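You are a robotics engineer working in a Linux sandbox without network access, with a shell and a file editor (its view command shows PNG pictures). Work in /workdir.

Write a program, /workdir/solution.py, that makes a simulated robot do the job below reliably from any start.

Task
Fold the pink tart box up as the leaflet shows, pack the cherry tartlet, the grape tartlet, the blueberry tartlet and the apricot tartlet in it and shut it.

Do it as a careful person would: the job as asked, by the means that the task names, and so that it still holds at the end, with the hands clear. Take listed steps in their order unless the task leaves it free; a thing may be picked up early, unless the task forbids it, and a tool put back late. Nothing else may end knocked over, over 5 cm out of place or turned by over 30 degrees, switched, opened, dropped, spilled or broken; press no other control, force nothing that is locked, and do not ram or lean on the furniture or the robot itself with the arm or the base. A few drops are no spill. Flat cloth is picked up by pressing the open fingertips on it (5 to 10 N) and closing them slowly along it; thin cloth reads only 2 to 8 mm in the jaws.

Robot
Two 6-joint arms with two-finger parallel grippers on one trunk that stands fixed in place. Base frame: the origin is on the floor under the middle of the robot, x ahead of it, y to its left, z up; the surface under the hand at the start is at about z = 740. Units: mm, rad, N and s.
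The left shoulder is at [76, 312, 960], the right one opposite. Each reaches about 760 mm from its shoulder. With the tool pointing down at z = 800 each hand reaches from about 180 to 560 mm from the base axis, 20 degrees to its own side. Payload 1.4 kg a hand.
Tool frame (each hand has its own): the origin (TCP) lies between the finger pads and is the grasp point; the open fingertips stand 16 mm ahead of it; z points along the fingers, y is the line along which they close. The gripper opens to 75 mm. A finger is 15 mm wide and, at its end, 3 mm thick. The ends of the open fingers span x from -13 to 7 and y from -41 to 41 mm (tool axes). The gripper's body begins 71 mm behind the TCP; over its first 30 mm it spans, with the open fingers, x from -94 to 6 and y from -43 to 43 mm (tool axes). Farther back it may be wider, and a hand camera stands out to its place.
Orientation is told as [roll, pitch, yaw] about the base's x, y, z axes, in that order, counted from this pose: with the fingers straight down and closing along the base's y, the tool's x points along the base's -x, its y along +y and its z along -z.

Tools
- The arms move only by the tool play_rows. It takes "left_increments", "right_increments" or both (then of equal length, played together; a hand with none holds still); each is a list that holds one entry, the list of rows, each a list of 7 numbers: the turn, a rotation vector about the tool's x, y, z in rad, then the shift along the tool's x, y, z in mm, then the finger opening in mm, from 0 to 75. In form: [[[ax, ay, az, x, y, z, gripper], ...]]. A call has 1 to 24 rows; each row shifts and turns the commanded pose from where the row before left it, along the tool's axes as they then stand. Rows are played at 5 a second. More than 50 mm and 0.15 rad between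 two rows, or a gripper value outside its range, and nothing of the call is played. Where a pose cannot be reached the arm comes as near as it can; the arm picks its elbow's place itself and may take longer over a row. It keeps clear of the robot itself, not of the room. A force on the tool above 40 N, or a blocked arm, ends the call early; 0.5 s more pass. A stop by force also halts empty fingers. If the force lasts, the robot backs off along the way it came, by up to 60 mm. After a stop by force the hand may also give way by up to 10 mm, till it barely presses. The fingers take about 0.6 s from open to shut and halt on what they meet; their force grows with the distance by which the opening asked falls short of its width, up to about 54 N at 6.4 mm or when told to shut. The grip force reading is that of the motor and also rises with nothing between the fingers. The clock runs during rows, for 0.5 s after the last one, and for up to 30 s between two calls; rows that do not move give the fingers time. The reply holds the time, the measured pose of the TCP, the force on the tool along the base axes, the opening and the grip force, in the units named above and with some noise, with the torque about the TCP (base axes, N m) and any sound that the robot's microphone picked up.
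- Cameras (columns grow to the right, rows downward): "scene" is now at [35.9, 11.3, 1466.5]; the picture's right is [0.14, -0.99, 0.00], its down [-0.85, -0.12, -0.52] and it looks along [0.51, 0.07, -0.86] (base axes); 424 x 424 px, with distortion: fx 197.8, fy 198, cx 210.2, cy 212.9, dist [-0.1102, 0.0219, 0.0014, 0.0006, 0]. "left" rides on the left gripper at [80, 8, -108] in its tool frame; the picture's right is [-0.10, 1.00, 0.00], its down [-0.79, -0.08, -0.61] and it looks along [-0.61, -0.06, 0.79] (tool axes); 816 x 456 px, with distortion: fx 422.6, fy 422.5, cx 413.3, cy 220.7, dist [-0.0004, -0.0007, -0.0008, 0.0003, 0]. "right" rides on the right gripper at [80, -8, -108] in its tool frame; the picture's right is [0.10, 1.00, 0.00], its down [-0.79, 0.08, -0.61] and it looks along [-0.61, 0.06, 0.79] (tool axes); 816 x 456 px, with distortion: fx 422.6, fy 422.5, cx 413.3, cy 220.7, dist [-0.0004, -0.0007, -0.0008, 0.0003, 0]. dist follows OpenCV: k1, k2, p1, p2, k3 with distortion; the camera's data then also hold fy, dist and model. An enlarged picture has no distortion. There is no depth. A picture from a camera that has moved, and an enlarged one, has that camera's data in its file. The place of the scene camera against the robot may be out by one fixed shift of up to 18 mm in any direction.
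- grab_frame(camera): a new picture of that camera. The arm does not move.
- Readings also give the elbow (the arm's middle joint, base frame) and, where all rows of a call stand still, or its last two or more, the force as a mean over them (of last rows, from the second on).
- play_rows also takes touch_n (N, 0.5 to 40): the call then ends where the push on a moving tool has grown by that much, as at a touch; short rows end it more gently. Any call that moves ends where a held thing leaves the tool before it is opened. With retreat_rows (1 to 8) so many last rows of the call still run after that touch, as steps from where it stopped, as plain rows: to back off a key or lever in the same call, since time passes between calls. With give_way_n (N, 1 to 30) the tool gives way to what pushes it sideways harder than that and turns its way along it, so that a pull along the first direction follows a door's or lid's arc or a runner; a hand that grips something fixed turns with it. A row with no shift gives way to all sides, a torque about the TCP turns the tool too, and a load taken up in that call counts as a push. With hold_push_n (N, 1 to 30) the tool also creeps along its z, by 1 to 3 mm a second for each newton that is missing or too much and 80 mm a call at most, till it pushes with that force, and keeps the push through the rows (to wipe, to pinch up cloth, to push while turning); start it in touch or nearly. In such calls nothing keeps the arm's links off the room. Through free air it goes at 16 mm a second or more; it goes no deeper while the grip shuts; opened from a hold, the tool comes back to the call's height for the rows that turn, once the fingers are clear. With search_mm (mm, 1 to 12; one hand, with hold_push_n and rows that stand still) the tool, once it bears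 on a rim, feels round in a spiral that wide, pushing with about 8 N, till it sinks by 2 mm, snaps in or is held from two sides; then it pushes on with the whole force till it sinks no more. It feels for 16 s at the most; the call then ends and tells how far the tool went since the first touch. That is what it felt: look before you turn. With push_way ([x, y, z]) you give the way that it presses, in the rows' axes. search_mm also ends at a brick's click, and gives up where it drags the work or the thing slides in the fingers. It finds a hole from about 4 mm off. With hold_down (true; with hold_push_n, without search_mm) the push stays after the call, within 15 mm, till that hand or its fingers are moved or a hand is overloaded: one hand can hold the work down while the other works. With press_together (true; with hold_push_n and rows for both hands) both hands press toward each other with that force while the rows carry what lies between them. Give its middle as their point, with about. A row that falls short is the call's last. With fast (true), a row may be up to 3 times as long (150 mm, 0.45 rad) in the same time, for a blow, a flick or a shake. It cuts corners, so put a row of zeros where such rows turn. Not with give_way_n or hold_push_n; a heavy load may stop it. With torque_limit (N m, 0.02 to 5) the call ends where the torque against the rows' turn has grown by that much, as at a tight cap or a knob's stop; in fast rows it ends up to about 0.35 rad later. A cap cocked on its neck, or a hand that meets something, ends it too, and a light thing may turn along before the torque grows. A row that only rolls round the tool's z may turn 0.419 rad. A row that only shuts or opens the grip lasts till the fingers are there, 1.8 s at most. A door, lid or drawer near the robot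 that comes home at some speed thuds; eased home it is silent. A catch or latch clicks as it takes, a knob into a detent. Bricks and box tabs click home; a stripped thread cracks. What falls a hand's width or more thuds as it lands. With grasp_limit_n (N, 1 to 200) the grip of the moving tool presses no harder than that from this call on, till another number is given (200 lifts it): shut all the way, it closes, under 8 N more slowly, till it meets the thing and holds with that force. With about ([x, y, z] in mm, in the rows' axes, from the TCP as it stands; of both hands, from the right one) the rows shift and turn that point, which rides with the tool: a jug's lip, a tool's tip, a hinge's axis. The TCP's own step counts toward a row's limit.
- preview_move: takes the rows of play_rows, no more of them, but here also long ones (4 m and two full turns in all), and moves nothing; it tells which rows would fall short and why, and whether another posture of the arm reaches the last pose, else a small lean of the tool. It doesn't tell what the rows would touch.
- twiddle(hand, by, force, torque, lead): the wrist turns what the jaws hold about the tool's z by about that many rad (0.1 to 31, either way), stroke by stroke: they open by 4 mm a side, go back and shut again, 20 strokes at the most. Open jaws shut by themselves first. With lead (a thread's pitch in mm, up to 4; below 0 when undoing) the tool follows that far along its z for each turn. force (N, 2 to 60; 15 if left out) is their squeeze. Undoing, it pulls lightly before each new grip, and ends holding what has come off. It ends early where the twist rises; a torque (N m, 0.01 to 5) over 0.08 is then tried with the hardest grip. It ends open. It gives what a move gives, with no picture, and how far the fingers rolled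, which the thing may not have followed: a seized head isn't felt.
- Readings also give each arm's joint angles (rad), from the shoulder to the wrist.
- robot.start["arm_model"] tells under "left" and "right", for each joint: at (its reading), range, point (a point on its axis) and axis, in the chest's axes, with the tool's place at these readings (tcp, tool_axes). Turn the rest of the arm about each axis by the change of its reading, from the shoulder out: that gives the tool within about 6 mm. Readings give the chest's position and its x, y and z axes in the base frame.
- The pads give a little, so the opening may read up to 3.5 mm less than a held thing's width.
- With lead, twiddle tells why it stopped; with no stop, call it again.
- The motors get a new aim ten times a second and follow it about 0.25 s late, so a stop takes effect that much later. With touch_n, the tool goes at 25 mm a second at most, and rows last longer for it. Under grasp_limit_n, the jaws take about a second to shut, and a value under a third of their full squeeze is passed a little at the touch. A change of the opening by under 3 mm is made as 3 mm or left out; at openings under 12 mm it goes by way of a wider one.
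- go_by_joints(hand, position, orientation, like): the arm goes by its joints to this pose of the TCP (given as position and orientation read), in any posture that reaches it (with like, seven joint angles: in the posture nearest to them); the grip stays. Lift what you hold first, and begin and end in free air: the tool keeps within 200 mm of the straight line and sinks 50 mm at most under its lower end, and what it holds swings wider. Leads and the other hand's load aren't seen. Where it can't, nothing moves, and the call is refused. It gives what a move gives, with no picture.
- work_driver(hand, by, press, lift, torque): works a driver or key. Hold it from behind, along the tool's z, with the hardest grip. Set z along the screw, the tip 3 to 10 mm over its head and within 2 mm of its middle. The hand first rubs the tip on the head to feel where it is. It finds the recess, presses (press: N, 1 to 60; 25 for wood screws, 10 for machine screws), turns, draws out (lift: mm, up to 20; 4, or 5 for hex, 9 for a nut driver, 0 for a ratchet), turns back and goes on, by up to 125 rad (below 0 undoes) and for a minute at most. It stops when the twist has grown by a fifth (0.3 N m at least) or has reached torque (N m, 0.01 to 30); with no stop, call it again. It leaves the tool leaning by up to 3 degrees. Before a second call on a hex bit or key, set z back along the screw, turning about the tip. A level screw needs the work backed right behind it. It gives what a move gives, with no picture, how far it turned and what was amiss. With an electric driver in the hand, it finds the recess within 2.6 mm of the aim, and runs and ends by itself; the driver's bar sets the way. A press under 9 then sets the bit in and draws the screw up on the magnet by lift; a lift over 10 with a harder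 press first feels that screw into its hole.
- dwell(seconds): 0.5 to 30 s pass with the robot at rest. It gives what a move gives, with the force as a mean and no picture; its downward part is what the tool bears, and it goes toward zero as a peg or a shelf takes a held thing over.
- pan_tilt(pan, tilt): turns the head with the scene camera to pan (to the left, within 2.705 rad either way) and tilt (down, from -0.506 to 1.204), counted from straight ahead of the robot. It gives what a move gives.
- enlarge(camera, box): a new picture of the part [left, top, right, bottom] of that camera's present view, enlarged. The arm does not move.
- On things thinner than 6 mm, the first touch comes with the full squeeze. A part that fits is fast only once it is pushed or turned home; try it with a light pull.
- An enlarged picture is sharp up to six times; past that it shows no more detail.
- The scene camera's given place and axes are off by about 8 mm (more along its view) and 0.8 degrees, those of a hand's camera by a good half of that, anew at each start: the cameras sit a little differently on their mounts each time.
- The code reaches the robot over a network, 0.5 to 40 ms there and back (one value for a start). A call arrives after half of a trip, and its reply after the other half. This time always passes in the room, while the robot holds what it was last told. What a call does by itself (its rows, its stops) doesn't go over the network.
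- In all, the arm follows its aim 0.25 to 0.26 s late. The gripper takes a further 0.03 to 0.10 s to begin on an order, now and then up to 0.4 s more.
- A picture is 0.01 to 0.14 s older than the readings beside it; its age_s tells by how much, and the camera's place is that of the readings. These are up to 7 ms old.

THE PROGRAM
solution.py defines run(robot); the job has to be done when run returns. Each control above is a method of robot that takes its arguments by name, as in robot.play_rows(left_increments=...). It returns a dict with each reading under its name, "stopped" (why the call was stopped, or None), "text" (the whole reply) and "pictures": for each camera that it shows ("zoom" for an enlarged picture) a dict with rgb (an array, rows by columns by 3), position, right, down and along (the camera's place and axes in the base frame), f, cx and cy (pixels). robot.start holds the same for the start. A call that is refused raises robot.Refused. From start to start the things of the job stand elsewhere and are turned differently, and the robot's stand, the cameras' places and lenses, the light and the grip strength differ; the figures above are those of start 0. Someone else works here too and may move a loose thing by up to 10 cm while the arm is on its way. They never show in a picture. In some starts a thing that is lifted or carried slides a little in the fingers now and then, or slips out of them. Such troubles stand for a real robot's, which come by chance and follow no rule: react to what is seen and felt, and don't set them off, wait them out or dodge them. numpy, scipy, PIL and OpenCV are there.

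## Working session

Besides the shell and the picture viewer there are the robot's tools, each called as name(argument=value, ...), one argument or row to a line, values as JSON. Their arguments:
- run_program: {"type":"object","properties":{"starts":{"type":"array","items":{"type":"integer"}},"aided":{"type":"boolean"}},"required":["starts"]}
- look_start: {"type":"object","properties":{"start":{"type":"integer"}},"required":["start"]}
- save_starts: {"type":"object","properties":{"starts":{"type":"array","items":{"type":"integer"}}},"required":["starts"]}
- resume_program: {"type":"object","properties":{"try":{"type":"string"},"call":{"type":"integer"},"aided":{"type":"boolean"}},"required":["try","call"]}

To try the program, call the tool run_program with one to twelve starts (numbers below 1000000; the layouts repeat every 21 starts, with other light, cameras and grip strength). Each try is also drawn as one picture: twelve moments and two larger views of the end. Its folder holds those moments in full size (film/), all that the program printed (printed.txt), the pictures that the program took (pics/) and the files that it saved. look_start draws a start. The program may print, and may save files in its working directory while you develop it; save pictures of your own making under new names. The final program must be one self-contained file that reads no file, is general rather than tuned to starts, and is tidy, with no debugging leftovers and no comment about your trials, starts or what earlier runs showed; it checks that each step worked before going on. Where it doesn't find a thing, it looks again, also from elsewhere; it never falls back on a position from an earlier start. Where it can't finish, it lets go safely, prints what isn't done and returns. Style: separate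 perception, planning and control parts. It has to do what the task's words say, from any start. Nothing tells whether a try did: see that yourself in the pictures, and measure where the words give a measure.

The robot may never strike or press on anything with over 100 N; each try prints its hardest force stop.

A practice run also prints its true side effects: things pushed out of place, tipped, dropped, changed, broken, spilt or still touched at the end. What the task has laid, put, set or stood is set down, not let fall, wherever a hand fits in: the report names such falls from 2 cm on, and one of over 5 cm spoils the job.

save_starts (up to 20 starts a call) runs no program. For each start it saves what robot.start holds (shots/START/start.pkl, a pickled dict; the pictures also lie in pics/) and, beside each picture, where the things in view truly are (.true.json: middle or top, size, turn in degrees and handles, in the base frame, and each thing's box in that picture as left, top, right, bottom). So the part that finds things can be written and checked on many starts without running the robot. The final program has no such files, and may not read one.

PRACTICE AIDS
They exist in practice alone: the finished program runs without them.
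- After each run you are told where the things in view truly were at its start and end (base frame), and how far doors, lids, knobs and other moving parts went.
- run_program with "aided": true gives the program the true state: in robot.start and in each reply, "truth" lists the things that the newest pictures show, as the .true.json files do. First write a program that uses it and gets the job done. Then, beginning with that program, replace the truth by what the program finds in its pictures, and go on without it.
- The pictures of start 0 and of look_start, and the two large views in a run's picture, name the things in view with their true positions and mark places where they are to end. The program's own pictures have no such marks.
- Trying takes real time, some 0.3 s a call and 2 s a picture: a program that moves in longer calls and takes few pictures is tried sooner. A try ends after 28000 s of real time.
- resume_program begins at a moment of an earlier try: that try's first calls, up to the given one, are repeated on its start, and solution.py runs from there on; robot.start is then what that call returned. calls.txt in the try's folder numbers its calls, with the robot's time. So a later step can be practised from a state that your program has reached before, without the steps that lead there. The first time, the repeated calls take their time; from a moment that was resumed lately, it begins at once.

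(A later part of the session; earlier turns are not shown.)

```bash
cd /workdir; grep -n "CP" runs/080_start32/out.txt; awk '/== CP 539/{f=1} f' runs/080_start32/out.txt | cut -c1-220 | head -150
```

```text
14:== CP 33 t=52 lay the blank ready | (414,-180,2)y-1 
148:== CP 203 t=348 raise the side walls | (413,-180,2)y-1 NS=94 FS=87 NBE=-43 FBE=-12 
186:== CP 255 t=427 turn in the front ears | (415,-185,2)y-1 NS=87 NFE=88 NBE=-18 FBE=-9 
215:== CP 291 t=482 raise the front wall | (418,-188,2)y-2 NS=90 NFE=88 NBE=-18 FBE=-9 
263:== CP 353 t=569 lock the front wall | (417,-188,2)y-2 NS=90 NFE=90 NBE=-18 FBE=-9 
295:== CP 393 t=626 turn in the back ears | (417,-188,2)y-2 NS=90 NFE=90 NBE=86 FBE=90 
379:== CP 505 t=848 fold the lid's flap and wings | (405,-187,2)y-6 NS=90 FS=89 NBE=86 FBE=89 flap=59 NW=95 FW=90 
402:== CP 539 t=901 raise the back wall | (409,-187,1)y-4 NS=90 FS=89 NBE=86 FBE=89 back=33 flap=59 NW=95 FW=90 
496:== CP 677 t=1106 pack the tartlets | (392,-121,1)y-1 NS=90 FS=89 NBE=86 FBE=89 back=33 flap=59 NW=94 FW=90 
552:== CP 739 t=1189 shut the lid | (397,-118,1)y-1 NS=90 FS=90 NFE=90 NBE=89 FBE=90 back=88 lid=95 NW=94 FW=90 
== CP 539 t=901 raise the back wall | (409,-187,1)y-4 NS=90 FS=89 NBE=86 FBE=89 back=33 flap=59 NW=95 FW=90 
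#541 grip_side r[-60 12 13][-110 12 13] e[-4 2 -3] F[-0 0 3] g50/0 | 
#544 move_box r[-111 72 16] e[-3 1 1] F[-2 -1 -0] g2/32 | (387,-117,2)y0 
#547 leave_side r[-107 72 16] e[1 1 0] F[2 -1 2] g2/32 | (391,-120,2)y-1 
#549 leave_side r[-79 73 94][-119 70 93] e[9 0 8] F[-0 0 -2] g40/0 | (391,-120,1)y-1 
  look#551 r 0.95 315 err(-6,-6,-0) 
  tarts#553 h a[216 198 780]e[-9 -8  9] g[262 286 780]e[-8 -9  9] c[337 247 779]e[-10  -9   8] b[291 159 781]e[-10  -8  10]
  grasp cherry [ 8.44  0.24 -0.19 -1.44]
  tarts#555 l c[338 253 774]e[-9 -3  3] b[293 166 774]e[-8 -1  3]
#556 take_tartlet l[-67 344 41][-56 415 41] e[-2 2 -3] F[-1 -1 2] g72/0 | 
  tarts#559 l c[338 253 773]e[-9 -3  2]
#560 take_tartlet l[-69 343 14][-58 414 15] e[-4 2 -4] F[0 1 2] g72/0 | 
  held 41.4 6.6 [345.0, 257.0, 762.0] inbox[-52.57 376.14  22.  ] tilt0
#566 set_down_tartlet l[-59 358 54][-52 400 54] e[4 2 1] F[0 -1 -3] g42/1 | 
#567 set_down_tartlet l[9 23 76][48 29 76] e[0 -5 3] F[-5 5 -0] g39/8 | 
  look#568 l 0.99 77 err(-8,-6,-0) 
  over [426.0, -104.0, 818.0] inbox[34.72 16.61 78.  ] tilt2
#569 set_down_tartlet l[6 31 25][44 36 24] e[-4 2 -7] F[-1 2 -1] g39/7 | 
#573 set_down_tartlet l[5 34 9][43 40 9] e[-5 5 -0] F[0 -0 1] g39/7 | (392,-121,1)y-1 
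  down [423.0, -99.0, 753.0] inbox[30.61 22.54 13.  ] tilt1
#576 set_down_tartlet l[-10 43 69][64 55 69] e[1 3 -4] F[6 -7 0] g75/0 | 
  look#577 l 0.99 83 err(-9,-5,-0) 
  tarts#577 l c[ 415 -113  755]e[ -8 -13  -7]
  set [423.0, -100.0, 753.0] inbox[30.63 21.54 13.  ] tilt0
  grasp grape [ 8.93  0.08 -0.82 -0.64]
  tarts#579 l a[216 205 774]e[-9 -1  3] g[261 294 775]e[-9 -1  4]
#580 take_tartlet l[-164 400 42][-113 451 42] e[-3 5 -4] F[1 -1 2] g72/0 | 
  tarts#583 l g[260 293 774]e[-10  -2   3]
#584 take_tartlet l[-166 396 15][-114 446 15] e[-4 1 -6] F[1 -0 1] g72/0 | 
  held 46.2 2.7 [269.0, 295.0, 762.0] inbox[-130.24  413.79   22.  ] tilt0
#590 set_down_tartlet l[-148 405 56][-115 437 57] e[5 1 2] F[-0 -1 -3] g46/3 | 
#591 set_down_tartlet l[-49 10 76][-22 48 76] e[3 -2 2] F[-5 7 -0] g46/3 | 
  look#592 l 0.99 226 err(-8,-5,-0) 
  over [364.0, -96.0, 817.0] inbox[-28.43  24.51  77.  ] tilt1
#593 set_down_tartlet l[-53 14 32][-26 51 32] e[-0 2 -0] F[0 -1 2] g46/2 | 
#597 set_down_tartlet l[-52 12 11][-25 49 11] e[1 -0 1] F[-1 2 3] g46/3 | 
  down [362.0, -94.0, 753.0] inbox[-30.47  26.47  13.  ] tilt0
#601 set_down_tartlet l[-65 8 70][-22 69 70] e[-1 5 -4] F[6 -7 -0] g75/0 | 
  look#602 l 0.98 248 err(-8,-5,-0) 
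  tarts#602 l c[ 416 -106  761]e[-7 -6 -1] g[352 -98 767]e[-10  -4   5]
  set [362.0, -94.0, 753.0] inbox[-30.47  26.47  13.  ] tilt0
  grasp blueberry [ 7.97  0.32 -0.82 -1.75]
  tarts#604 l b[292 166 774]e[-9 -1  3]
#605 take_tartlet l[-123 268 42][-71 318 42] e[3 2 -2] F[-3 3 1] g72/0 | 
  tarts#607 l b[292 164 773]e[-9 -3  2]
#608 take_tartlet l[-127 266 17][-76 317 17] e[-2 2 -2] F[0 1 3] g72/0 | 
  held 42.6 6.0 [302.0, 169.0, 762.0] inbox[-95.05 288.39  22.  ] tilt0
#614 set_down_tartlet l[-110 275 54][-79 305 54] e[5 1 1] F[0 -0 -3] g43/6 | 
#615 set_down_tartlet l[-7 -42 79][-50 -35 79] e[1 -5 6] F[-5 7 -0] g43/5 | 
  look#616 l 0.97 74 err(-9,-5,-0) 
  over [363.0, -160.0, 819.0] inbox[-28.31 -39.5   79.  ] tilt0
#617 set_down_tartlet l[-11 -35 26][-53 -28 27] e[-2 2 -5] F[1 -0 0] g43/6 | 
#621 set_down_tartlet l[-10 -33 11][-52 -26 11] e[-2 4 2] F[0 3 4] g43/6 | 
  down [361.0, -156.0, 753.0] inbox[-30.38 -35.54  13.  ] tilt1
#625 set_down_tartlet l[13 -19 68][-61 -7 69] e[2 2 -4] F[5 -7 -0] g75/0 | 
  look#626 l 0.98 83 err(-8,-5,-0) 
  tarts#626 l b[ 350 -161  764]e[-9 -5  2]
  set [359.0, -156.0, 753.0] inbox[-32.38 -35.57  13.  ] tilt0
  grasp apricot []
  grasp apricot [ 8.59 -0.24 -0.99 -0.17]
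  tarts#628 l a[216 206 776]e[-9  0  5]
#629 take_tartlet l[-211 319 48][-152 359 48] e[-0 3 -1] F[-1 -1 2] g72/0 | 
  tarts#632 l a[215 206 775]e[-10   0   4]
#633 take_tartlet l[-213 319 19][-154 359 19] e[-2 4 -5] F[0 1 2] g72/0 | 
  held 43.6 4.8 [223.0, 205.0, 762.0] inbox[-174.66  323.     22.  ] tilt0
#639 set_down_tartlet l[-196 319 56][-160 344 56] e[4 -4 -1] F[1 -1 -3] g44/5 | 
#640 set_down_tartlet l[-62 360 84][-56 403 84] e[4 3 -2] F[-4 -0 0] g44/5 | 
  look#641 l 1.00 30 err(-8,-5,-0) 
  over [351.0, 257.0, 822.0] inbox[-47.59 377.23  82.  ] tilt0
#642 set_down_tartlet l[-65 360 44][-59 404 43] e[1 3 -2] F[-0 0 1] g44/5 | 
#646 set_down_tartlet l[-64 358 25][-58 401 25] e[2 1 2] F[-0 0 4] g44/5 | 
  down [349.0, 257.0, 762.0] inbox[-49.59 377.19  22.  ] tilt0
#650 set_down_tartlet l[-47 337 86][-35 411 85] e[9 -3 -1] F[-5 1 0] g75/0 | 
  look#651 l 1.00 31 err(-8,-5,-0) 
  tarts#651 l a[340 253 777]e[-9 -4  6]
  set [349.0, 257.0, 762.0] inbox[-49.59 377.19  22.  ] tilt0
  grasp apricot [ 5.97  0.48 -0.47 -0.91]
  tarts#653 l a[341 254 774]e[-8 -3  3]
#654 take_tartlet l[-64 348 42][-33 413 41] e[2 2 -2] F[-3 1 1] g72/0 | 
  tarts#657 l a[341 252 774]e[-8 -5  3]
#658 take_tartlet l[-68 344 17][-37 409 16] e[-3 -0 -3] F[0 0 2] g72/0 | 
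  held 47.4 2.0 [349.0, 257.0, 762.0] inbox[-49.59 377.19  22.  ] tilt0
#663 set_down_tartlet l[-54 357 57][-34 400 57] e[6 2 3] F[0 -1 -3] g47/2 | 
#664 set_down_tartlet l[18 -55 77][55 -25 77] e[1 -2 4] F[-6 7 -1] g47/2 | 
  look#665 l 0.94 151c err(-8,-6,-0) 
  over [427.0, -160.0, 819.0] inbox[ 35.68 -38.38  79.  ] tilt1
#666 set_down_tartlet l[15 -51 33][52 -21 32] e[-2 1 1] F[0 1 1] g47/2 | 
#669 set_down_tartlet l[17 -51 10][54 -21 10] e[0 1 1] F[-0 1 1] g48/4 | 
  down [427.0, -159.0, 753.0] inbox[ 35.66 -37.38  13.  ] tilt0
#673 set_down_tartlet l[-14 -36 65][43 12 65] e[-3 3 -8] F[6 -7 -1] g75/0 | 
  look#674 l 0.96 167 err(-8,-6,-0) 
  tarts#674 l b[ 350 -161  764]e[-9 -5  2] a[ 417 -163  766]e[-10  -4   4]
  set [427.0, -159.0, 753.0] inbox[ 35.66 -37.38  13.  ] tilt0
  look#677 h 0.95 409 err(-8,-7,-0) 
== CP 677 t=1106 pack the tartlets | (392,-121,1)y-1 NS=90 FS=89 NBE=86 FBE=89 back=33 flap=59 NW=94 FW=90 
  look#679 l 0.97 219 err(-8,-8,-0) 
#680 clamp_box l[-68 40 36][-94 41 36] e[1 0 2] F[-3 4 2] g26/0 | 
#682 clamp_box l[-79 39 37] e[3 -1 2] F[-2 3 10] g2/26 | (395,-121,1)y-1 
#684 lower_lid r[2 -254 101] e[2 6 1] F[4 -4 -0] g0/46 | 
#685 lower_lid r[1 -239 128] e[1 2 2] F[3 -3 -1] g0/46 | 
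#686 lower_lid r[1 -218 150] e[1 0 2] F[3 -2 -2] g0/46 | lid=1 
#687 lower_lid r[0 -193 166] e[0 -1 -1] F[3 -4 0] g0/46 | NBE=88 lid=2 
#688 lower_lid r[0 -165 179] e[0 1 -2] F[3 -3 -0] g0/46 | lid=3 
#689 lower_lid r[1 -137 189] e[1 1 -0] F[4 -4 -1] g0/46 | NBE=88 lid=5 
#690 lower_lid r[2 -118 192] e[2 1 2] F[4 -3 -0] g0/46 | 
#691 lower_lid r[-1 -105 187] e[-1 -4 -3] F[4 -2 0] g0/46 | lid=6 
#692 lower_lid r[-2 -84 188] e[-2 -1 0] F[3 -1 0] g0/46 | NBE=89 
#693 lower_lid r[-1 -63 180] e[-1 2 -3] F[0 -2 2] g0/46 | lid=11 
#694 lower_lid r[-1 -52 178] e[-1 -2 1] F[4 -3 1] g0/46 | lid=16 
#695 lower_lid r[0 -41 167] e[0 -2 -4] F[-0 -2 3] g0/46 | lid=22 
#696 lower_lid r[0 -31 161] e[0 -1 -3] F[-4 -2 -1] g0/46 | lid=28 
#697 lower_lid r[1 -22 159] e[1 -1 3] F[-0 -2 2] g0/45 | lid=32 
#698 unclamp_box l[-77 39 38] e[1 0 1] F[-3 2 4] g2/26 | (397,-120,1)y0 
#700 unclamp_box l[3 166 119][4 178 102] e[4 2 1] F[-5 -0 2] g20/0 | back=90 
#701 lower_lid r[2 -11 150] e[2 2 2] F[-0 -0 3] g0/46 | lid=38 
#702 lower_lid r[1 -7 139] e[1 0 1] F[1 -1 2] g0/46 | lid=43 
#703 lower_lid r[-0 -0 129] e[-0 2 -0] F[-4 -1 1] g0/46 | lid=48 
#704 lower_lid r[1 2 119] e[1 0 -1] F[1 -0 3] g0/46 | lid=53 
#705 lower_lid r[0 5 108] e[0 -0 -2] F[1 -0 3] g0/46 | lid=58 
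#706 lower_lid r[1 7 102] e[1 -0 1] F[-0 0 2] g0/45 | (397,-119,1)y0 lid=62 
#707 lower_lid r[-0 8 90] e[-0 -0 -2] F[1 -1 3] g0/46 | lid=68 
  look#708 l 0.76 65c err(-6,-8,-1) 
#709 tuck_flap r[-0 3 93] e[-0 -0 -1] F[-4 -0 2] g0/46 | lid=66 
#710 tuck_flap l[29 138 77][-32 138 78] e[-1 1 -2] F[5 -2 -1] g60/0 | 
  look#711 l 0.90 104 err(-8,-7,-1) 
#712 follow_both l[-29 106 82][32 106 82] e[1 -1 2] F[-4 3 2] g60/0 r[1 0 93] e[1 -3 -1] F[6 0 -1] g0/46 | 
#713 follow_both l[29 104 73][-31 104 73] e[-1 1 -1] F[0 2 2] g60/0 r[-0 2 95] e[-0 -1 1] F[4 -0 -0] g0/46 | flap=60 
#714 follow_both l[29 99 65][-31 99 66] e[-1 2 -2] F[-4 5 1] g60/0 r[-0 2 95] e[-0 -1 1] F[4 1 1] g0/46 | flap=70 
#715 follow_both l[29 92 60][-31 92 60] e[-1 1 -2] F[-4 6 0] g60/0 r[-1 4 96] e[-1 0 1] F[-1 -2 4] g0/47 | flap=83 
#716 follow_both l[29 83 56][-31 83 56] e[-1 -2 -2] F[-5 6 -0] g60/0 r[-1 2 96] e[-1 -2 1] F[-6 -3 3] g0/46 | lid=67 flap=95 
#717 follow_both l[29 79 57][-31 79 57] e[-1 2 1] F[-4 6 -1] g60/0 r[0 -0 96] e[0 -4 2] F[-1 -1 7] g0/46 | flap=100 
#718 follow_both l[29 77 54][-31 77 54] e[-1 -0 -2] F[-4 7 -0] g60/0 r[0 4 94] e[0 0 -0] F[-2 -4 6] g0/46 | lid=66 flap=106 
#719 tuck_flap l[-30 78 54][31 78 53] e[1 0 -2] F[4 -2 -3] g60/0 r[-0 5 85] e[-0 -1 -3] F[-4 -5 6] g0/46 | lid=73 
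#720 tuck_flap l[-29 78 53][31 79 53] e[1 -1 -3] F[4 -2 -4] g60/0 r[-0 5 83] e[-0 -3 2] F[-2 -5 17] g0/46 | front=89 
#721 tuck_flap l[-30 78 54][30 78 54] e[0 -3 -2] F[5 -3 -5] g60/0 r[-1 4 74] e[-1 -7 -0] F[-2 -5 17] g0/46 | lid=81 
slope 0.20299827644123208
#722 tuck_flap r[-1 5 75] e[-1 -6 2] F[-3 -7 13] g0/46 | 
#723 tuck_flap l[-31 142 62][29 142 62] e[-1 1 -4] F[4 -3 -1] g60/0 | (397,-119,1)y-1 lid=88 flap=90 
#724 press_lid r[-5 9 54] e[-5 -4 -11] F[0 -1 4] g0/46 | lid=93 flap=87 
#725 press_lid r[-1 6 61] e[-1 -7 -5] F[0 0 -3] g0/46 | 
#726 press_lid r[-4 11 66] e[-4 -2 -0] F[4 -0 -1] g0/46 | 
#727 press_lid r[-2 13 65] e[-2 0 -0] F[-4 -1 1] g0/46 | 
#728 press_lid r[-0 14 58] e[-0 0 -1] F[0 -1 2] g0/46 | 
#729 press_lid r[1 13 53] e[1 -1 1] F[-1 1 4] g0/46 | 
#730 press_lid r[1 15 50] e[1 1 2] F[0 -2 6] g0/46 | 
#731 press_lid r[1 14 50] e[1 1 2] F[-5 -3 5] g0/46 | (397,-118,1)y-1 
#732 press_lid r[1 15 50] e[1 1 2] F[-5 -4 6] g0/46 | 
#733 press_lid r[1 13 49] e[1 -0 2] F[-1 -0 9] g0/46 | 
#735 press_lid r[7 -77 163] e[7 -1 5] F[0 1 -2] g0/46 | back=88 lid=95 flap=85 
  look#739 h 0.86 251c err(-8,-8,0) back=89/88 lid=92/95 score
```

```bash
cd /workdir; cat src/a_geometry.py; cat src/d_control.py
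```

```text
"""Fold the pink tart box, pack the four tartlets in it and shut it.

Units are mm, rad, N and s.  Box axes: x across the box (away from the robot), y towards its
front wall, z up from the table.  Panels are described as they lie in the flat blank.
"""
import contextlib
import itertools
import re

import cv2
import numpy as np
from scipy.ndimage import map_coordinates
from scipy.spatial.transform import Rotation

# ======================================================================================
# Geometry
# ======================================================================================

TABLE = 740.0
EX, EY, EZ = np.eye(3)
HANDS = ("left", "right")
POINTING_DOWN = np.diag([-1.0, 1.0, -1.0])


class Failed(Exception):
    """A step could not be done."""


def vec(*values):
    return np.array(values, float)


def unit(v):
    v = np.asarray(v, float)
    return v / np.maximum(np.linalg.norm(v, axis=-1, keepdims=True), 1e-12)


def cross(a, b):
    return a[..., [1, 2, 0]] * b[..., [2, 0, 1]] - a[..., [2, 0, 1]] * b[..., [1, 2, 0]]


def turn(v):
    """Rotation matrix of a rotation vector."""
    return cv2.Rodrigues(np.asarray(v, float))[0]


def turn_of(matrix):
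    """Rotation vector of a rotation matrix."""
    return Rotation.from_matrix(matrix).as_rotvec()


def pose(rotation=np.eye(3), position=(0, 0, 0)):
    matrix = np.eye(4)
    matrix[:3, :3], matrix[:3, 3] = rotation, position
    return matrix


def turn_about(point, v):
    rotation = turn(v)
    return pose(rotation, point - rotation @ point)


def apply(matrix, points):
    return np.asarray(points, float) @ matrix[:3, :3].T + matrix[:3, 3]


def axes(z, x):
    """Rotation with the given z axis and its x axis as near to x as can be."""
    z = unit(z)
    x = unit(np.asarray(x, float) - z * np.dot(x, z))
    return np.stack([x, cross(z, x), z], 1)


def blend(a, b, share):
    """The pose that lies that share of the way from a to b."""
    rotation = a[:3, :3] @ turn(share * turn_of(a[:3, :3].T @ b[:3, :3]))
    return pose(rotation, a[:3, 3] + share * (b[:3, 3] - a[:3, 3]))


def hinge_twist(point, axis):
    """Motion (shift of the origin, turn) made by a unit turn about an axis through a point."""
    return np.concatenate([cross(point, axis), axis], -1)


def rigid_twists(point, frame=np.eye(3)):
    """Six twists: shifts along the frame's axes, then turns about them through the point."""
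    return np.vstack([np.hstack([frame.T, np.zeros((3, 3))]), hinge_twist(point[None], frame.T)])


# ======================================================================================
# The box
# ======================================================================================

CARD = 3.0
HALF_WIDTH, HALF_LENGTH, HEIGHT = 81.5, 86.5, 49.0


class Panel:
    """One stiff piece of the blank.  Its outline starts and ends on the crease it hangs from."""

    def __init__(self, name, parent, pivot, axis, outline, creases=()):
        self.name, self.parent = name, parent
        self.pivot, self.axis = vec(*pivot, CARD / 2), vec(*axis, 0)
        self.outline = np.array(outline, float)
        self.cuts = [(a, b) for i, (a, b) in enumerate(zip(self.outline, self.outline[1:])) if i not in creases]
        hull = cv2.convexHull(self.outline.astype(np.float32))[:, 0].astype(float)
        self.middle = hull.mean(0)
        normals = unit(np.roll(hull, -1, 0) - hull)[:, ::-1] * [1, -1]
        self.normals = normals * np.sign(((hull - self.middle) * normals).sum(1))[:, None]
        self.limits = (hull * self.normals).sum(1)

    def outside(self, points):
        """How far points of the blank's plane lie outside the panel (below 0 within it)."""
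        return (points[..., :2] @ self.normals.T - self.limits).max(-1)


def make_panels():
    def mirrored(half):
        return half + [(-x, y) for x, y in half[::-1]]

    panels = [
        Panel("base", None, (0, 0), (0, 0), mirrored([(81.5, -86.5), (81.5, 86.5)]), range(3)),
        Panel("front", "base", (0, 86.5), (1, 0), mirrored([(81.5, 86.5), (82.9, 92), (82.9, 136.8)]), [0, 2, 4]),
        Panel("rim", "front", (0, 135.5), (1, 0), mirrored([(78.3, 135.5), (78.3, 142.5)]), range(3)),
        Panel("inner", "rim", (0, 142.5), (1, 0),
              mirrored([(78.3, 142.5), (75.8, 189.8), (62, 189.8), (60.5, 192.7), (29, 192.7), (27.5, 189.8)])),
        Panel("back", "base", (0, -86.5), (-1, 0), mirrored([(81.7, -86.5), (81.7, -135.5)]), [1]),
        Panel("lid", "back", (0, -135.5), (-1, 0), mirrored([(77.7, -135.5), (77.7, -298.5)]), range(3)),
        Panel("flap", "lid", (0, -298.5), (-1, 0), mirrored([(72, -298.5), (61, -340)]))]
    for side, s in (("far", 1), ("near", -1)):
        def placed(points):
            return [(s * x, y) for x, y in points]

        panels += [
            Panel(f"{side} side", "base", (s * 81.5, 0), (0, -s),
                  placed([(81.5, 84), (130.3, 84), (130.3, -84), (81.5, -84)]), [0, 2]),
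            Panel(f"{side} front ear", f"{side} side", (0, 83.5), (1, 0),
                  placed([(84.6, 83.5), (84.6, 143.6), (118, 143.6), (128.4, 123.6), (128.4, 83.5)])),
            Panel(f"{side} back ear", f"{side} side", (0, -83.5), (-1, 0),
                  placed([(85, -83.5), (85, -139.4), (119, -139.4), (128.7, -119.5), (128.7, -83.5)])),
            Panel(f"{side} wing", "lid", (s * 77, 0), (0, -s),
                  placed([(77.7, -142), (85, -144), (93, -150.5), (101, -159), (109, -171), (118.3, -186.5),
                          (118.3, -276.3), (77.7, -291.5)]))]
    return {panel.name: panel for panel in panels}


PANELS = make_panels()
HINGES = [name for name in PANELS if name != "base"]
HELD_BY_TABS = ("front", "rim", "inner", "near side", "far side", "near front ear", "far front ear")

TARTLETS = ("cherry", "grape", "blueberry", "apricot")
TART_RADIUS, TART_HEIGHT, TART_TAPER, BOARD = 26.3, 19.0, 0.35, 12.0


def lineage(name):
    """The hinges that move a panel."""
    return [] if name == "base" else lineage(PANELS[name].parent) + [name]


def fold(base, angles):
    """For each panel the pose that takes it from the flat blank to where it is."""
    poses = {"base": base}
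    for name in HINGES:
        panel = PANELS[name]
        poses[name] = poses[panel.parent] @ turn_about(panel.pivot, panel.axis * angles.get(name, 0.0))
    return poses


# ======================================================================================
# The arms
# ======================================================================================

TIP = vec(3, 0, 15)


class Chain:
    """Kinematics of one arm.  Poses are those of the TCP."""

    USED = [0, 1, 3, 4, 5, 6]

    def __init__(self, start, hand):
        model = start["arm_model"][hand]
        chest = vec(*start["chest position"])
        self.zero = vec(*model["at"])[self.USED]
        self.low, self.high = np.array(model["range"])[self.USED].T
        self.points = np.array(model["point"])[self.USED] + chest
        self.axes = unit(np.array(model["axis"])[self.USED])
        self.tool = pose(axes(model["tool_axes"][2], model["tool_axes"][0]), model["tcp"] + chest)

    def links(self, q):
        """The tool's pose, and a point and the direction of each joint's axis."""
        moved, points, directions = np.eye(4), np.empty((6, 3)), np.empty((6, 3))
        for j in range(6):
            points[j], directions[j] = apply(moved, self.points[j]), moved[:3, :3] @ self.axes[j]
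            moved = moved @ turn_about(self.points[j], self.axes[j] * (q[j] - self.zero[j]))
        return moved @ self.tool, points, directions

    def forward(self, q):
        return self.links(q)[0]

    def solve(self, goal, q):
        """Joint angles near q for a pose, and what is left of the miss (about mm)."""
        q = np.array(q, float)
        for _ in range(40):
            tool, points, directions = self.links(q)
            miss = np.r_[(goal[:3, 3] - tool[:3, 3]) / 200, turn_of(goal[:3, :3] @ tool[:3, :3].T)]
            if np.abs(miss).max() < 5e-5:
                break
            jacobian = np.vstack([cross(directions, tool[:3, 3] - points).T / 200, directions.T])
            step = np.linalg.solve(jacobian.T @ jacobian + 1e-4 * np.eye(6), jacobian.T @ miss)
            q = q + step * min(1.0, 0.4 / np.abs(step).max())
        return q, 200 * np.linalg.norm(miss)

    def guess(self, goal):
        """A posture from which solve finds the usual, elbow-up solution."""
        dx, dy = goal[:2, 3] - self.points[0, :2]
        return vec(np.arctan2(dy, dx) * self.axes[0, 2], 0.8, 1.3, 0.6, 1.57, 0.0)

    def margin(self, q):
        """How far the nearest joint is from its end."""
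        return min((q - self.low).min(), (self.high - q).min())

    def torques(self, q, force, point=TIP, moment=(0, 0, 0)):
        """Joint torques (N m) that make a point of the tool push with a force, and twist with a moment."""
        tool, points, directions = self.links(q)
        return cross(directions, apply(tool, point) - points) @ force / 1000 + directions @ moment


# ======================================================================================
# Control
# ======================================================================================

STIFFNESS = vec(80, 80, 80, 10, 10, 10)
BACKLASH = vec(0.0033, 0.0012, 0.0005, 0.0015, 0.0024, 0.0022)
SLUGGISH = vec(0, 0, 0, 0.5, 0.5, 0.5)
MOST_LAG, MOST_LAG_TURN = 88.0, 0.28
ROW_TIME = 0.2
FELL_SHORT = "as far as the arm can"
RESERVE = vec(0.08, 0.08, 0.4, 0.08, 0.08, 0.08)


class Arm:
    """What is known of one arm: its readings, its commanded posture and its joints' friction."""

    def __init__(self, start, hand):
        self.hand, self.chain = hand, Chain(start, hand)
        self.ahead = vec(0.005, 0.019, 0.008, 0.012, 0.0145, 0.012)
        self.astern = -vec(0.005, 0.025, 0.018, 0.014, 0.0145, 0.012)
        self.command = self.chain.zero.copy()
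        self.lead, self.push, self.trim = np.zeros((3, 6))
        self.read(start)
        self.goal, self.grip, self.unsure = self.q.copy(), min(WIDEST, self.opening), False

    def read(self, reply):
        rotation = Rotation.from_euler("xyz", reply[f"{self.hand}_orientation"]).as_matrix() @ POINTING_DOWN
        rough = vec(*reply[f"{self.hand}_joint angles"])[Chain.USED]
        self.motors = self.chain.solve(pose(rotation, reply[f"{self.hand}_position"]), rough)[0]
        self.strain = self.command - self.motors
        self.q = self.motors - BACKLASH * self.leaning(self.strain)
        self.opening, self.grip_force = reply[f"{self.hand}_opening"], reply[f"{self.hand}_grip_force"]
        self.force = vec(*reply[f"{self.hand}_contact_force"])

    def leaning(self, strain):
        return np.clip((2 * strain - self.ahead - self.astern) / (0.7 * (self.ahead - self.astern)), -1, 1)

    def strain_for(self, q, push, trim=0.0):
        """By how much the joints must be strained to push, kept below what the robot takes for a blocked arm."""
        return (self.chain.torques(q, push[:3], TIP, push[3:]) / STIFFNESS + trim) / max(self.effort(q, push, trim), 1)

    def effort(self, q, push, trim=0.0):
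        """How far the tool would lag behind its command in a push, as a share of the most that it may."""
        strain = self.chain.torques(q, push[:3], TIP, push[3:]) / STIFFNESS + trim
        lag = np.linalg.inv(self.chain.forward(q)) @ self.chain.forward(q + strain)
        return max(np.linalg.norm(lag[:3, 3]) / MOST_LAG, np.linalg.norm(turn_of(lag[:3, :3])) / MOST_LAG_TURN)

    def command_for(self, goal, push, following):
        """The posture to command so that the arm, trailing by its friction, comes to the goal and pushes."""
        self.lead = np.clip(self.lead + 6 * (goal - self.goal), self.astern, self.ahead)
        self.goal, self.push = goal, push
        goal = goal + SLUGGISH * (following - goal)
        return goal + self.lead + BACKLASH * self.leaning(self.lead) + self.strain_for(goal, push, self.trim)

    def halt(self, command):
        """Take note that a call was cut short at this commanded posture."""
        self.command, self.goal = command.copy(), self.q.copy()
        self.lead, self.push, self.trim = np.zeros((3, 6))

    def correct(self, before):
        """After a short move from a posture: take as load what the joints' strain has beyond friction and the push.

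        Returns the force of that load.
        """
        spare = self.strain - self.strain_for(self.goal, self.push)
        moved = self.q - before
        lead = np.clip(spare - self.trim, self.astern, self.ahead)
        lead += 0.7 * (np.where(moved > 0, self.ahead, self.astern) - lead) * (np.abs(moved) > 0.002)
        self.trim = spare - lead
        self.lead, self.goal = np.clip(lead + 4 * (self.goal - self.q), self.astern, self.ahead), self.q.copy()
        levers = np.array([self.chain.torques(self.q, axis) for axis in np.eye(3)]).T
        return np.linalg.lstsq(levers / np.sqrt(STIFFNESS)[:, None], self.trim * np.sqrt(STIFFNESS), rcond=None)[0]

    def learn_friction(self, moved):
        """After a move in free air, in which each joint last went by moved."""
        for bound, going in ((self.ahead, moved > 0.008), (self.astern, moved < -0.008)):
            going &= np.abs(self.strain - bound) < 0.015
            bound[going] += 0.2 * (self.strain - bound)[going]
        self.ahead, self.astern = np.maximum(self.ahead, 0.002), np.minimum(self.astern, -0.002)

    def rows_to(self, command, opening, pieces):
        """Rows for play_rows that take the commanded pose to that of the given posture."""
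        before, after, rows = self.chain.forward(self.command), self.chain.forward(command), []
        rotation = turn_of(before[:3, :3].T @ after[:3, :3]) / pieces
        shift = (after[:3, 3] - before[:3, 3]) / pieces
        for k in range(pieces):
            rows.append([*rotation.tolist(), *(shift @ before[:3, :3] @ turn(k * rotation)).tolist(), float(np.clip(opening, 0, WIDEST))])
        self.command, self.grip = command, opening
        return rows

    def pieces_to(self, command):
        step = np.linalg.inv(self.chain.forward(self.command)) @ self.chain.forward(command)
        return int(max(np.linalg.norm(step[:3, 3]) / 48, np.linalg.norm(turn_of(step[:3, :3])) / 0.145)) + 1


class Motion:
    """Moves both arms through true poses."""

    def __init__(self, robot):
        self.robot, self.clicks = robot, 0
        self.arms = {hand: Arm(robot.start, hand) for hand in HANDS}
        self.tracker = Tracker({hand: arm.chain for hand, arm in self.arms.items()})

    def call(self, control, **arguments):
        try:
            reply = getattr(self.robot, control)(**arguments)
        except self.robot.Refused as refusal:
            raise Failed(f"the robot refused a move ({refusal})") from None
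        for hand, arm in self.arms.items():
            arm.read(reply)
            arm.unsure |= any(key.startswith(hand) and FELL_SHORT in key for key in reply)
        self.clicks += str(reply.get("heard")).count("click")
        return reply

    def tool(self, hand):
        """Where the tool truly is."""
        return self.tracker.links(hand, self.arms[hand].q)[0]

    def aim(self, hand):
        """Where the tool was last sent."""
        return self.tracker.links(hand, self.arms[hand].goal)[0]

    def posture(self, hand, tool, near=None):
        """Joint angles for a true pose, or None where the arm cannot get there."""
        chain = self.arms[hand].chain
        q, miss = self.tracker.solve(hand, tool, chain.guess(tool) if near is None else near)
        if near is None:
            q, miss = self.tracker.solve(hand, tool, (q + np.pi) % (2 * np.pi) - np.pi)
        return q if miss < 1 and chain.margin(q) > 0.04 else None

    def jump(self, hand, q):
        """Go to a posture by the robot's own planner, which also makes the commanded pose known."""
        arm = self.arms[hand]
        goal = arm.chain.forward(q)
        reply = self.call("go_by_joints", hand=hand, position=goal[:3, 3].tolist(), like=np.insert(q, 2, 0).tolist(),
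                          orientation=Rotation.from_matrix(goal[:3, :3] @ POINTING_DOWN).as_euler("xyz").tolist())
        arm.command, arm.unsure = q.copy(), False
        arm.read(reply)
        arm.goal, arm.lead, arm.push, arm.trim = arm.q.copy(), arm.strain.copy(), np.zeros(6), np.zeros(6)

    def regain(self, hand):
        """In free air: make the commanded pose known again, if the robot has changed it."""
        if self.arms[hand].unsure:
            self.jump(hand, self.arms[hand].goal)

    def end_of(self, hand, track):
        arm = self.arms[hand]
        return track[-1] if track else (arm.goal, arm.push, arm.grip)

    def track_of(self, hand, steps, after=()):
        """Posture, push and opening for each row of straight moves through the steps."""
        track = list(after)
        q, push, opening = self.end_of(hand, track)
        tool = self.tracker.links(hand, q)[0]
        for step in steps:
            lead = pose(position=step.point)
            way = max(np.linalg.norm(apply(step.tool, step.point) - apply(tool, step.point)),
                      180 * np.linalg.norm(turn_of(tool[:3, :3].T @ step.tool[:3, :3])))
            count = max(step.rows, int(np.ceil(way / (step.speed * ROW_TIME) - 0.2)))
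            opening = opening if step.opening is None else step.opening
            for share in np.arange(1, count + 1) / count:
                q = self.posture(hand, blend(tool @ lead, step.tool @ lead, share) @ np.linalg.inv(lead), q)
                if q is None:
                    raise Failed(f"the {hand} arm cannot reach {np.round(step.tool[:3, 3])}")
                track.append((q, push + share * (step.push - push), opening))
            tool, push = step.tool, step.push
        return track

    def swing_of(self, hand, q, opening=None, after=()):
        """The track of a move by the joints, easing off at its end."""
        chain, (first, _, grip) = self.arms[hand].chain, self.end_of(hand, after)
        way = np.linalg.norm(chain.forward(q)[:3, 3] - chain.forward(first)[:3, 3])
        count = int(max(way / 32, np.abs(q - first).max() / 0.11)) + 2
        shares = 1 - (1 - np.arange(1, count + 1) / count) ** 1.3
        return [*after, *((first + share * (q - first), np.zeros(6), grip if opening is None else opening) for share in shares)]

    def rise_of(self, hand, q, heights):
        """Postures that have the fingertips that far above where they are at q; the hand turns where a joint runs out."""
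        chain, tool, postures = self.arms[hand].chain, self.tracker.links(hand, q)[0], []
        for tip in apply(tool, TIP) + np.outer(heights, EZ):
            for _ in range(6):
                q = np.clip(self.tracker.solve(hand, pose(tool[:3, :3], tip - tool[:3, :3] @ TIP), q)[0], chain.low + RESERVE, chain.high - 0.08)
                tool = self.tracker.links(hand, q)[0]
            postures.append(q)
        return postures

    def get_clear(self, hand, opening):
        """From wherever a move has ended: ease off, open, and rise."""
        arm, heights = self.arms[hand], (2, 4, 6, 12, 25, 40, 60, 80)
        postures = self.rise_of(hand, arm.q, heights)
        with contextlib.suppress(Failed):
            self.play({hand: [(q, arm.push * max(0.0, 1 - height / 6), opening) for q, height in zip(postures, heights)]}, grasp_limit_n=200)
        with contextlib.suppress(Failed):
            self.jump(hand, postures[-1])

    def travel(self, hand, tool, opening=None, clear=75.0):
        """Go to a pose through free air, crossing with the fingertips at least that high over the table."""
        def rise(q):
            place = self.tracker.links(hand, q)[0]
            lacking = TABLE + clear - min(apply(place, TIP + s * EY * WIDEST / 2)[2] for s in (1, -1))
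            return self.rise_of(hand, q, np.linspace(0, lacking, int(lacking / 18) + 2)[1:]) if lacking > 4 else []

        arm, goal = self.arms[hand], self.posture(hand, tool)
        if goal is None:
            raise Failed(f"the {hand} arm cannot reach {np.round(tool[:3, 3])}")
        self.regain(hand)
        descent = [goal, *rise(goal)][::-1]
        track = self.swing_of(hand, descent[0], opening, [(q, np.zeros(6), arm.grip) for q in rise(arm.goal)])
        self.play({hand: track + [(q, *track[-1][1:]) for q in descent[1:]]}, free=True)

    def play(self, tracks, free=False, trimmed=(), again=3, **options):
        """Play the hands' tracks together.  free tells that they touch nothing; trimmed hands go on making up for their load.

        The robot stops when card slides out from between the jaws: then the rest is played, that many times.
        """
        length = max(len(track) for track in tracks.values())
        rows = {hand: [] for hand in tracks}
        moved = {hand: np.zeros(6) for hand in tracks}
        commands, places = [], []
        for k in range(length):
            due = {}
            for hand, track in tracks.items():
                arm = self.arms[hand]
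                q, push, opening = track[min(k, len(track) - 1)]
                if k < len(track):
                    moved[hand] = q - arm.goal
                if hand not in trimmed:
                    arm.trim = arm.trim * (1 - 1 / max(min(length, 3) - k, 1))
                due[hand] = np.clip(arm.command_for(q, push, track[min(k + 1, len(track) - 1)][0]), arm.chain.low + 0.02, arm.chain.high - 0.02), opening
            pieces = max(self.arms[hand].pieces_to(due[hand][0]) for hand in due)
            for hand in due:
                rows[hand] += self.arms[hand].rows_to(*due[hand], pieces)
            commands += [{hand: due[hand][0] for hand in due}] * pieces
            places += [k] * pieces
        for first in range(0, len(commands), 24):
            reply = self.call("play_rows", **{f"{hand}_increments": [rows[hand][first:first + 24]] for hand in rows}, **options)
            why = reply["stopped"] or next((reply[key] for key in reply if FELL_SHORT in key), None)
            if why:
                number = re.search(r"row (\d+)", why)
                row = min(first + (int(number.group(1)) if number else 24), len(commands)) - 1
                for hand in rows:
                    self.arms[hand].halt(self.arms[hand].motors if reply["stopped"] else commands[row][hand])
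                for hand in set(HANDS) - set(rows) if reply["stopped"] else ():
                    self.press_again(hand)
                if "left the tool" not in why or not again:
                    raise Failed(f"a move was cut short ({why})")
                rest = {hand: track[min(places[row], len(track) - 1):] for hand, track in tracks.items()}
                return self.play(rest, again=again - 1, **options)
        if free:
            for hand in tracks:
                self.arms[hand].learn_friction(moved[hand])

    def press_again(self, hand):
        """A stop takes the push from an idle arm too: give it back."""
        arm = self.arms[hand]
        track = [(arm.goal, share * arm.push, arm.grip) for share in (0.5, 1, 1)]
        arm.halt(arm.motors)
        if track[-1][1].any():
            self.play({hand: track})

    def move(self, hand, *steps, **options):
        self.play({hand: self.track_of(hand, steps)}, **options)

    def squeeze(self, hand, opening, force=200, rows=3):
        """Work the jaws alone."""
        self.arms[hand].grip = opening
        if self.call("play_rows", **{f"{hand}_increments": [[[0.0] * 6 + [opening]] * rows]}, grasp_limit_n=force)["stopped"]:
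            for either in HANDS:
                self.press_again(either)

    def follow(self, hand, steps, most, within=np.inf, **options):
        """Go through the steps one by one, making up after each for what resists.

        Returns the steps that were reached, to within that distance, with no more than that much extra force.
        """
        arm = self.arms[hand]
        for count, step in enumerate(steps):
            for _ in range(5):
                before = arm.q
                self.move(hand, step, trimmed=[hand], **options)
                if np.linalg.norm(arm.correct(before)) > most:
                    return steps[:count]
                if np.linalg.norm(apply(self.tool(hand), step.point) - apply(step.tool, step.point)) < within:
                    break
        return steps

    def follow_both(self, pairs, most, within):
        """Like follow, through pairs of steps for the left and the right hand.  Returns whether all were reached."""
        for pair in pairs:
            for _ in range(4):
                before = {hand: self.arms[hand].q for hand in HANDS}
                self.play({hand: self.track_of(hand, [step]) for hand, step in zip(HANDS, pair)}, trimmed=HANDS)
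                if max(np.linalg.norm(self.arms[hand].correct(before[hand])) for hand in HANDS) > most:
                    return False
                if all(np.linalg.norm(apply(self.tool(hand), TIP) - apply(step.tool, TIP)) < within for hand, step in zip(HANDS, pair)):
                    break
        return True

    def retrace(self, hand, steps, **options):
        """Go back through steps, pushing no more."""
        self.move(hand, *(Step(step.tool, step.opening, speed=120) for step in steps[::-1]), **options)

    def settle(self, hand, tool, within=1.2, tries=4):
        """In free air: bring the fingertips to within that distance of where the pose has them."""
        arm = self.arms[hand]
        for attempt in range(tries + 1):
            miss = np.linalg.norm(apply(tool, TIP) - apply(self.tool(hand), TIP))
            goal = self.posture(hand, tool, arm.q)
            if miss < within or attempt == tries or goal is None:
                return miss
            error = goal - arm.q
            lever = np.abs(arm.chain.torques(arm.q, unit(apply(tool, TIP) - apply(self.tool(hand), TIP)))) * 1000
            going = np.abs(error) * np.maximum(lever, 100) > 0.4
            slack = np.where(error > 0, np.maximum(arm.ahead, arm.strain), np.minimum(arm.astern, arm.strain))
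            arm.lead = np.where(going, slack, arm.strain)
            command = np.where(going, goal + slack + BACKLASH * np.sign(error), arm.command)
            arm.goal = goal
            self.call("play_rows", **{f"{hand}_increments": [arm.rows_to(command, arm.grip, arm.pieces_to(command))]})
```

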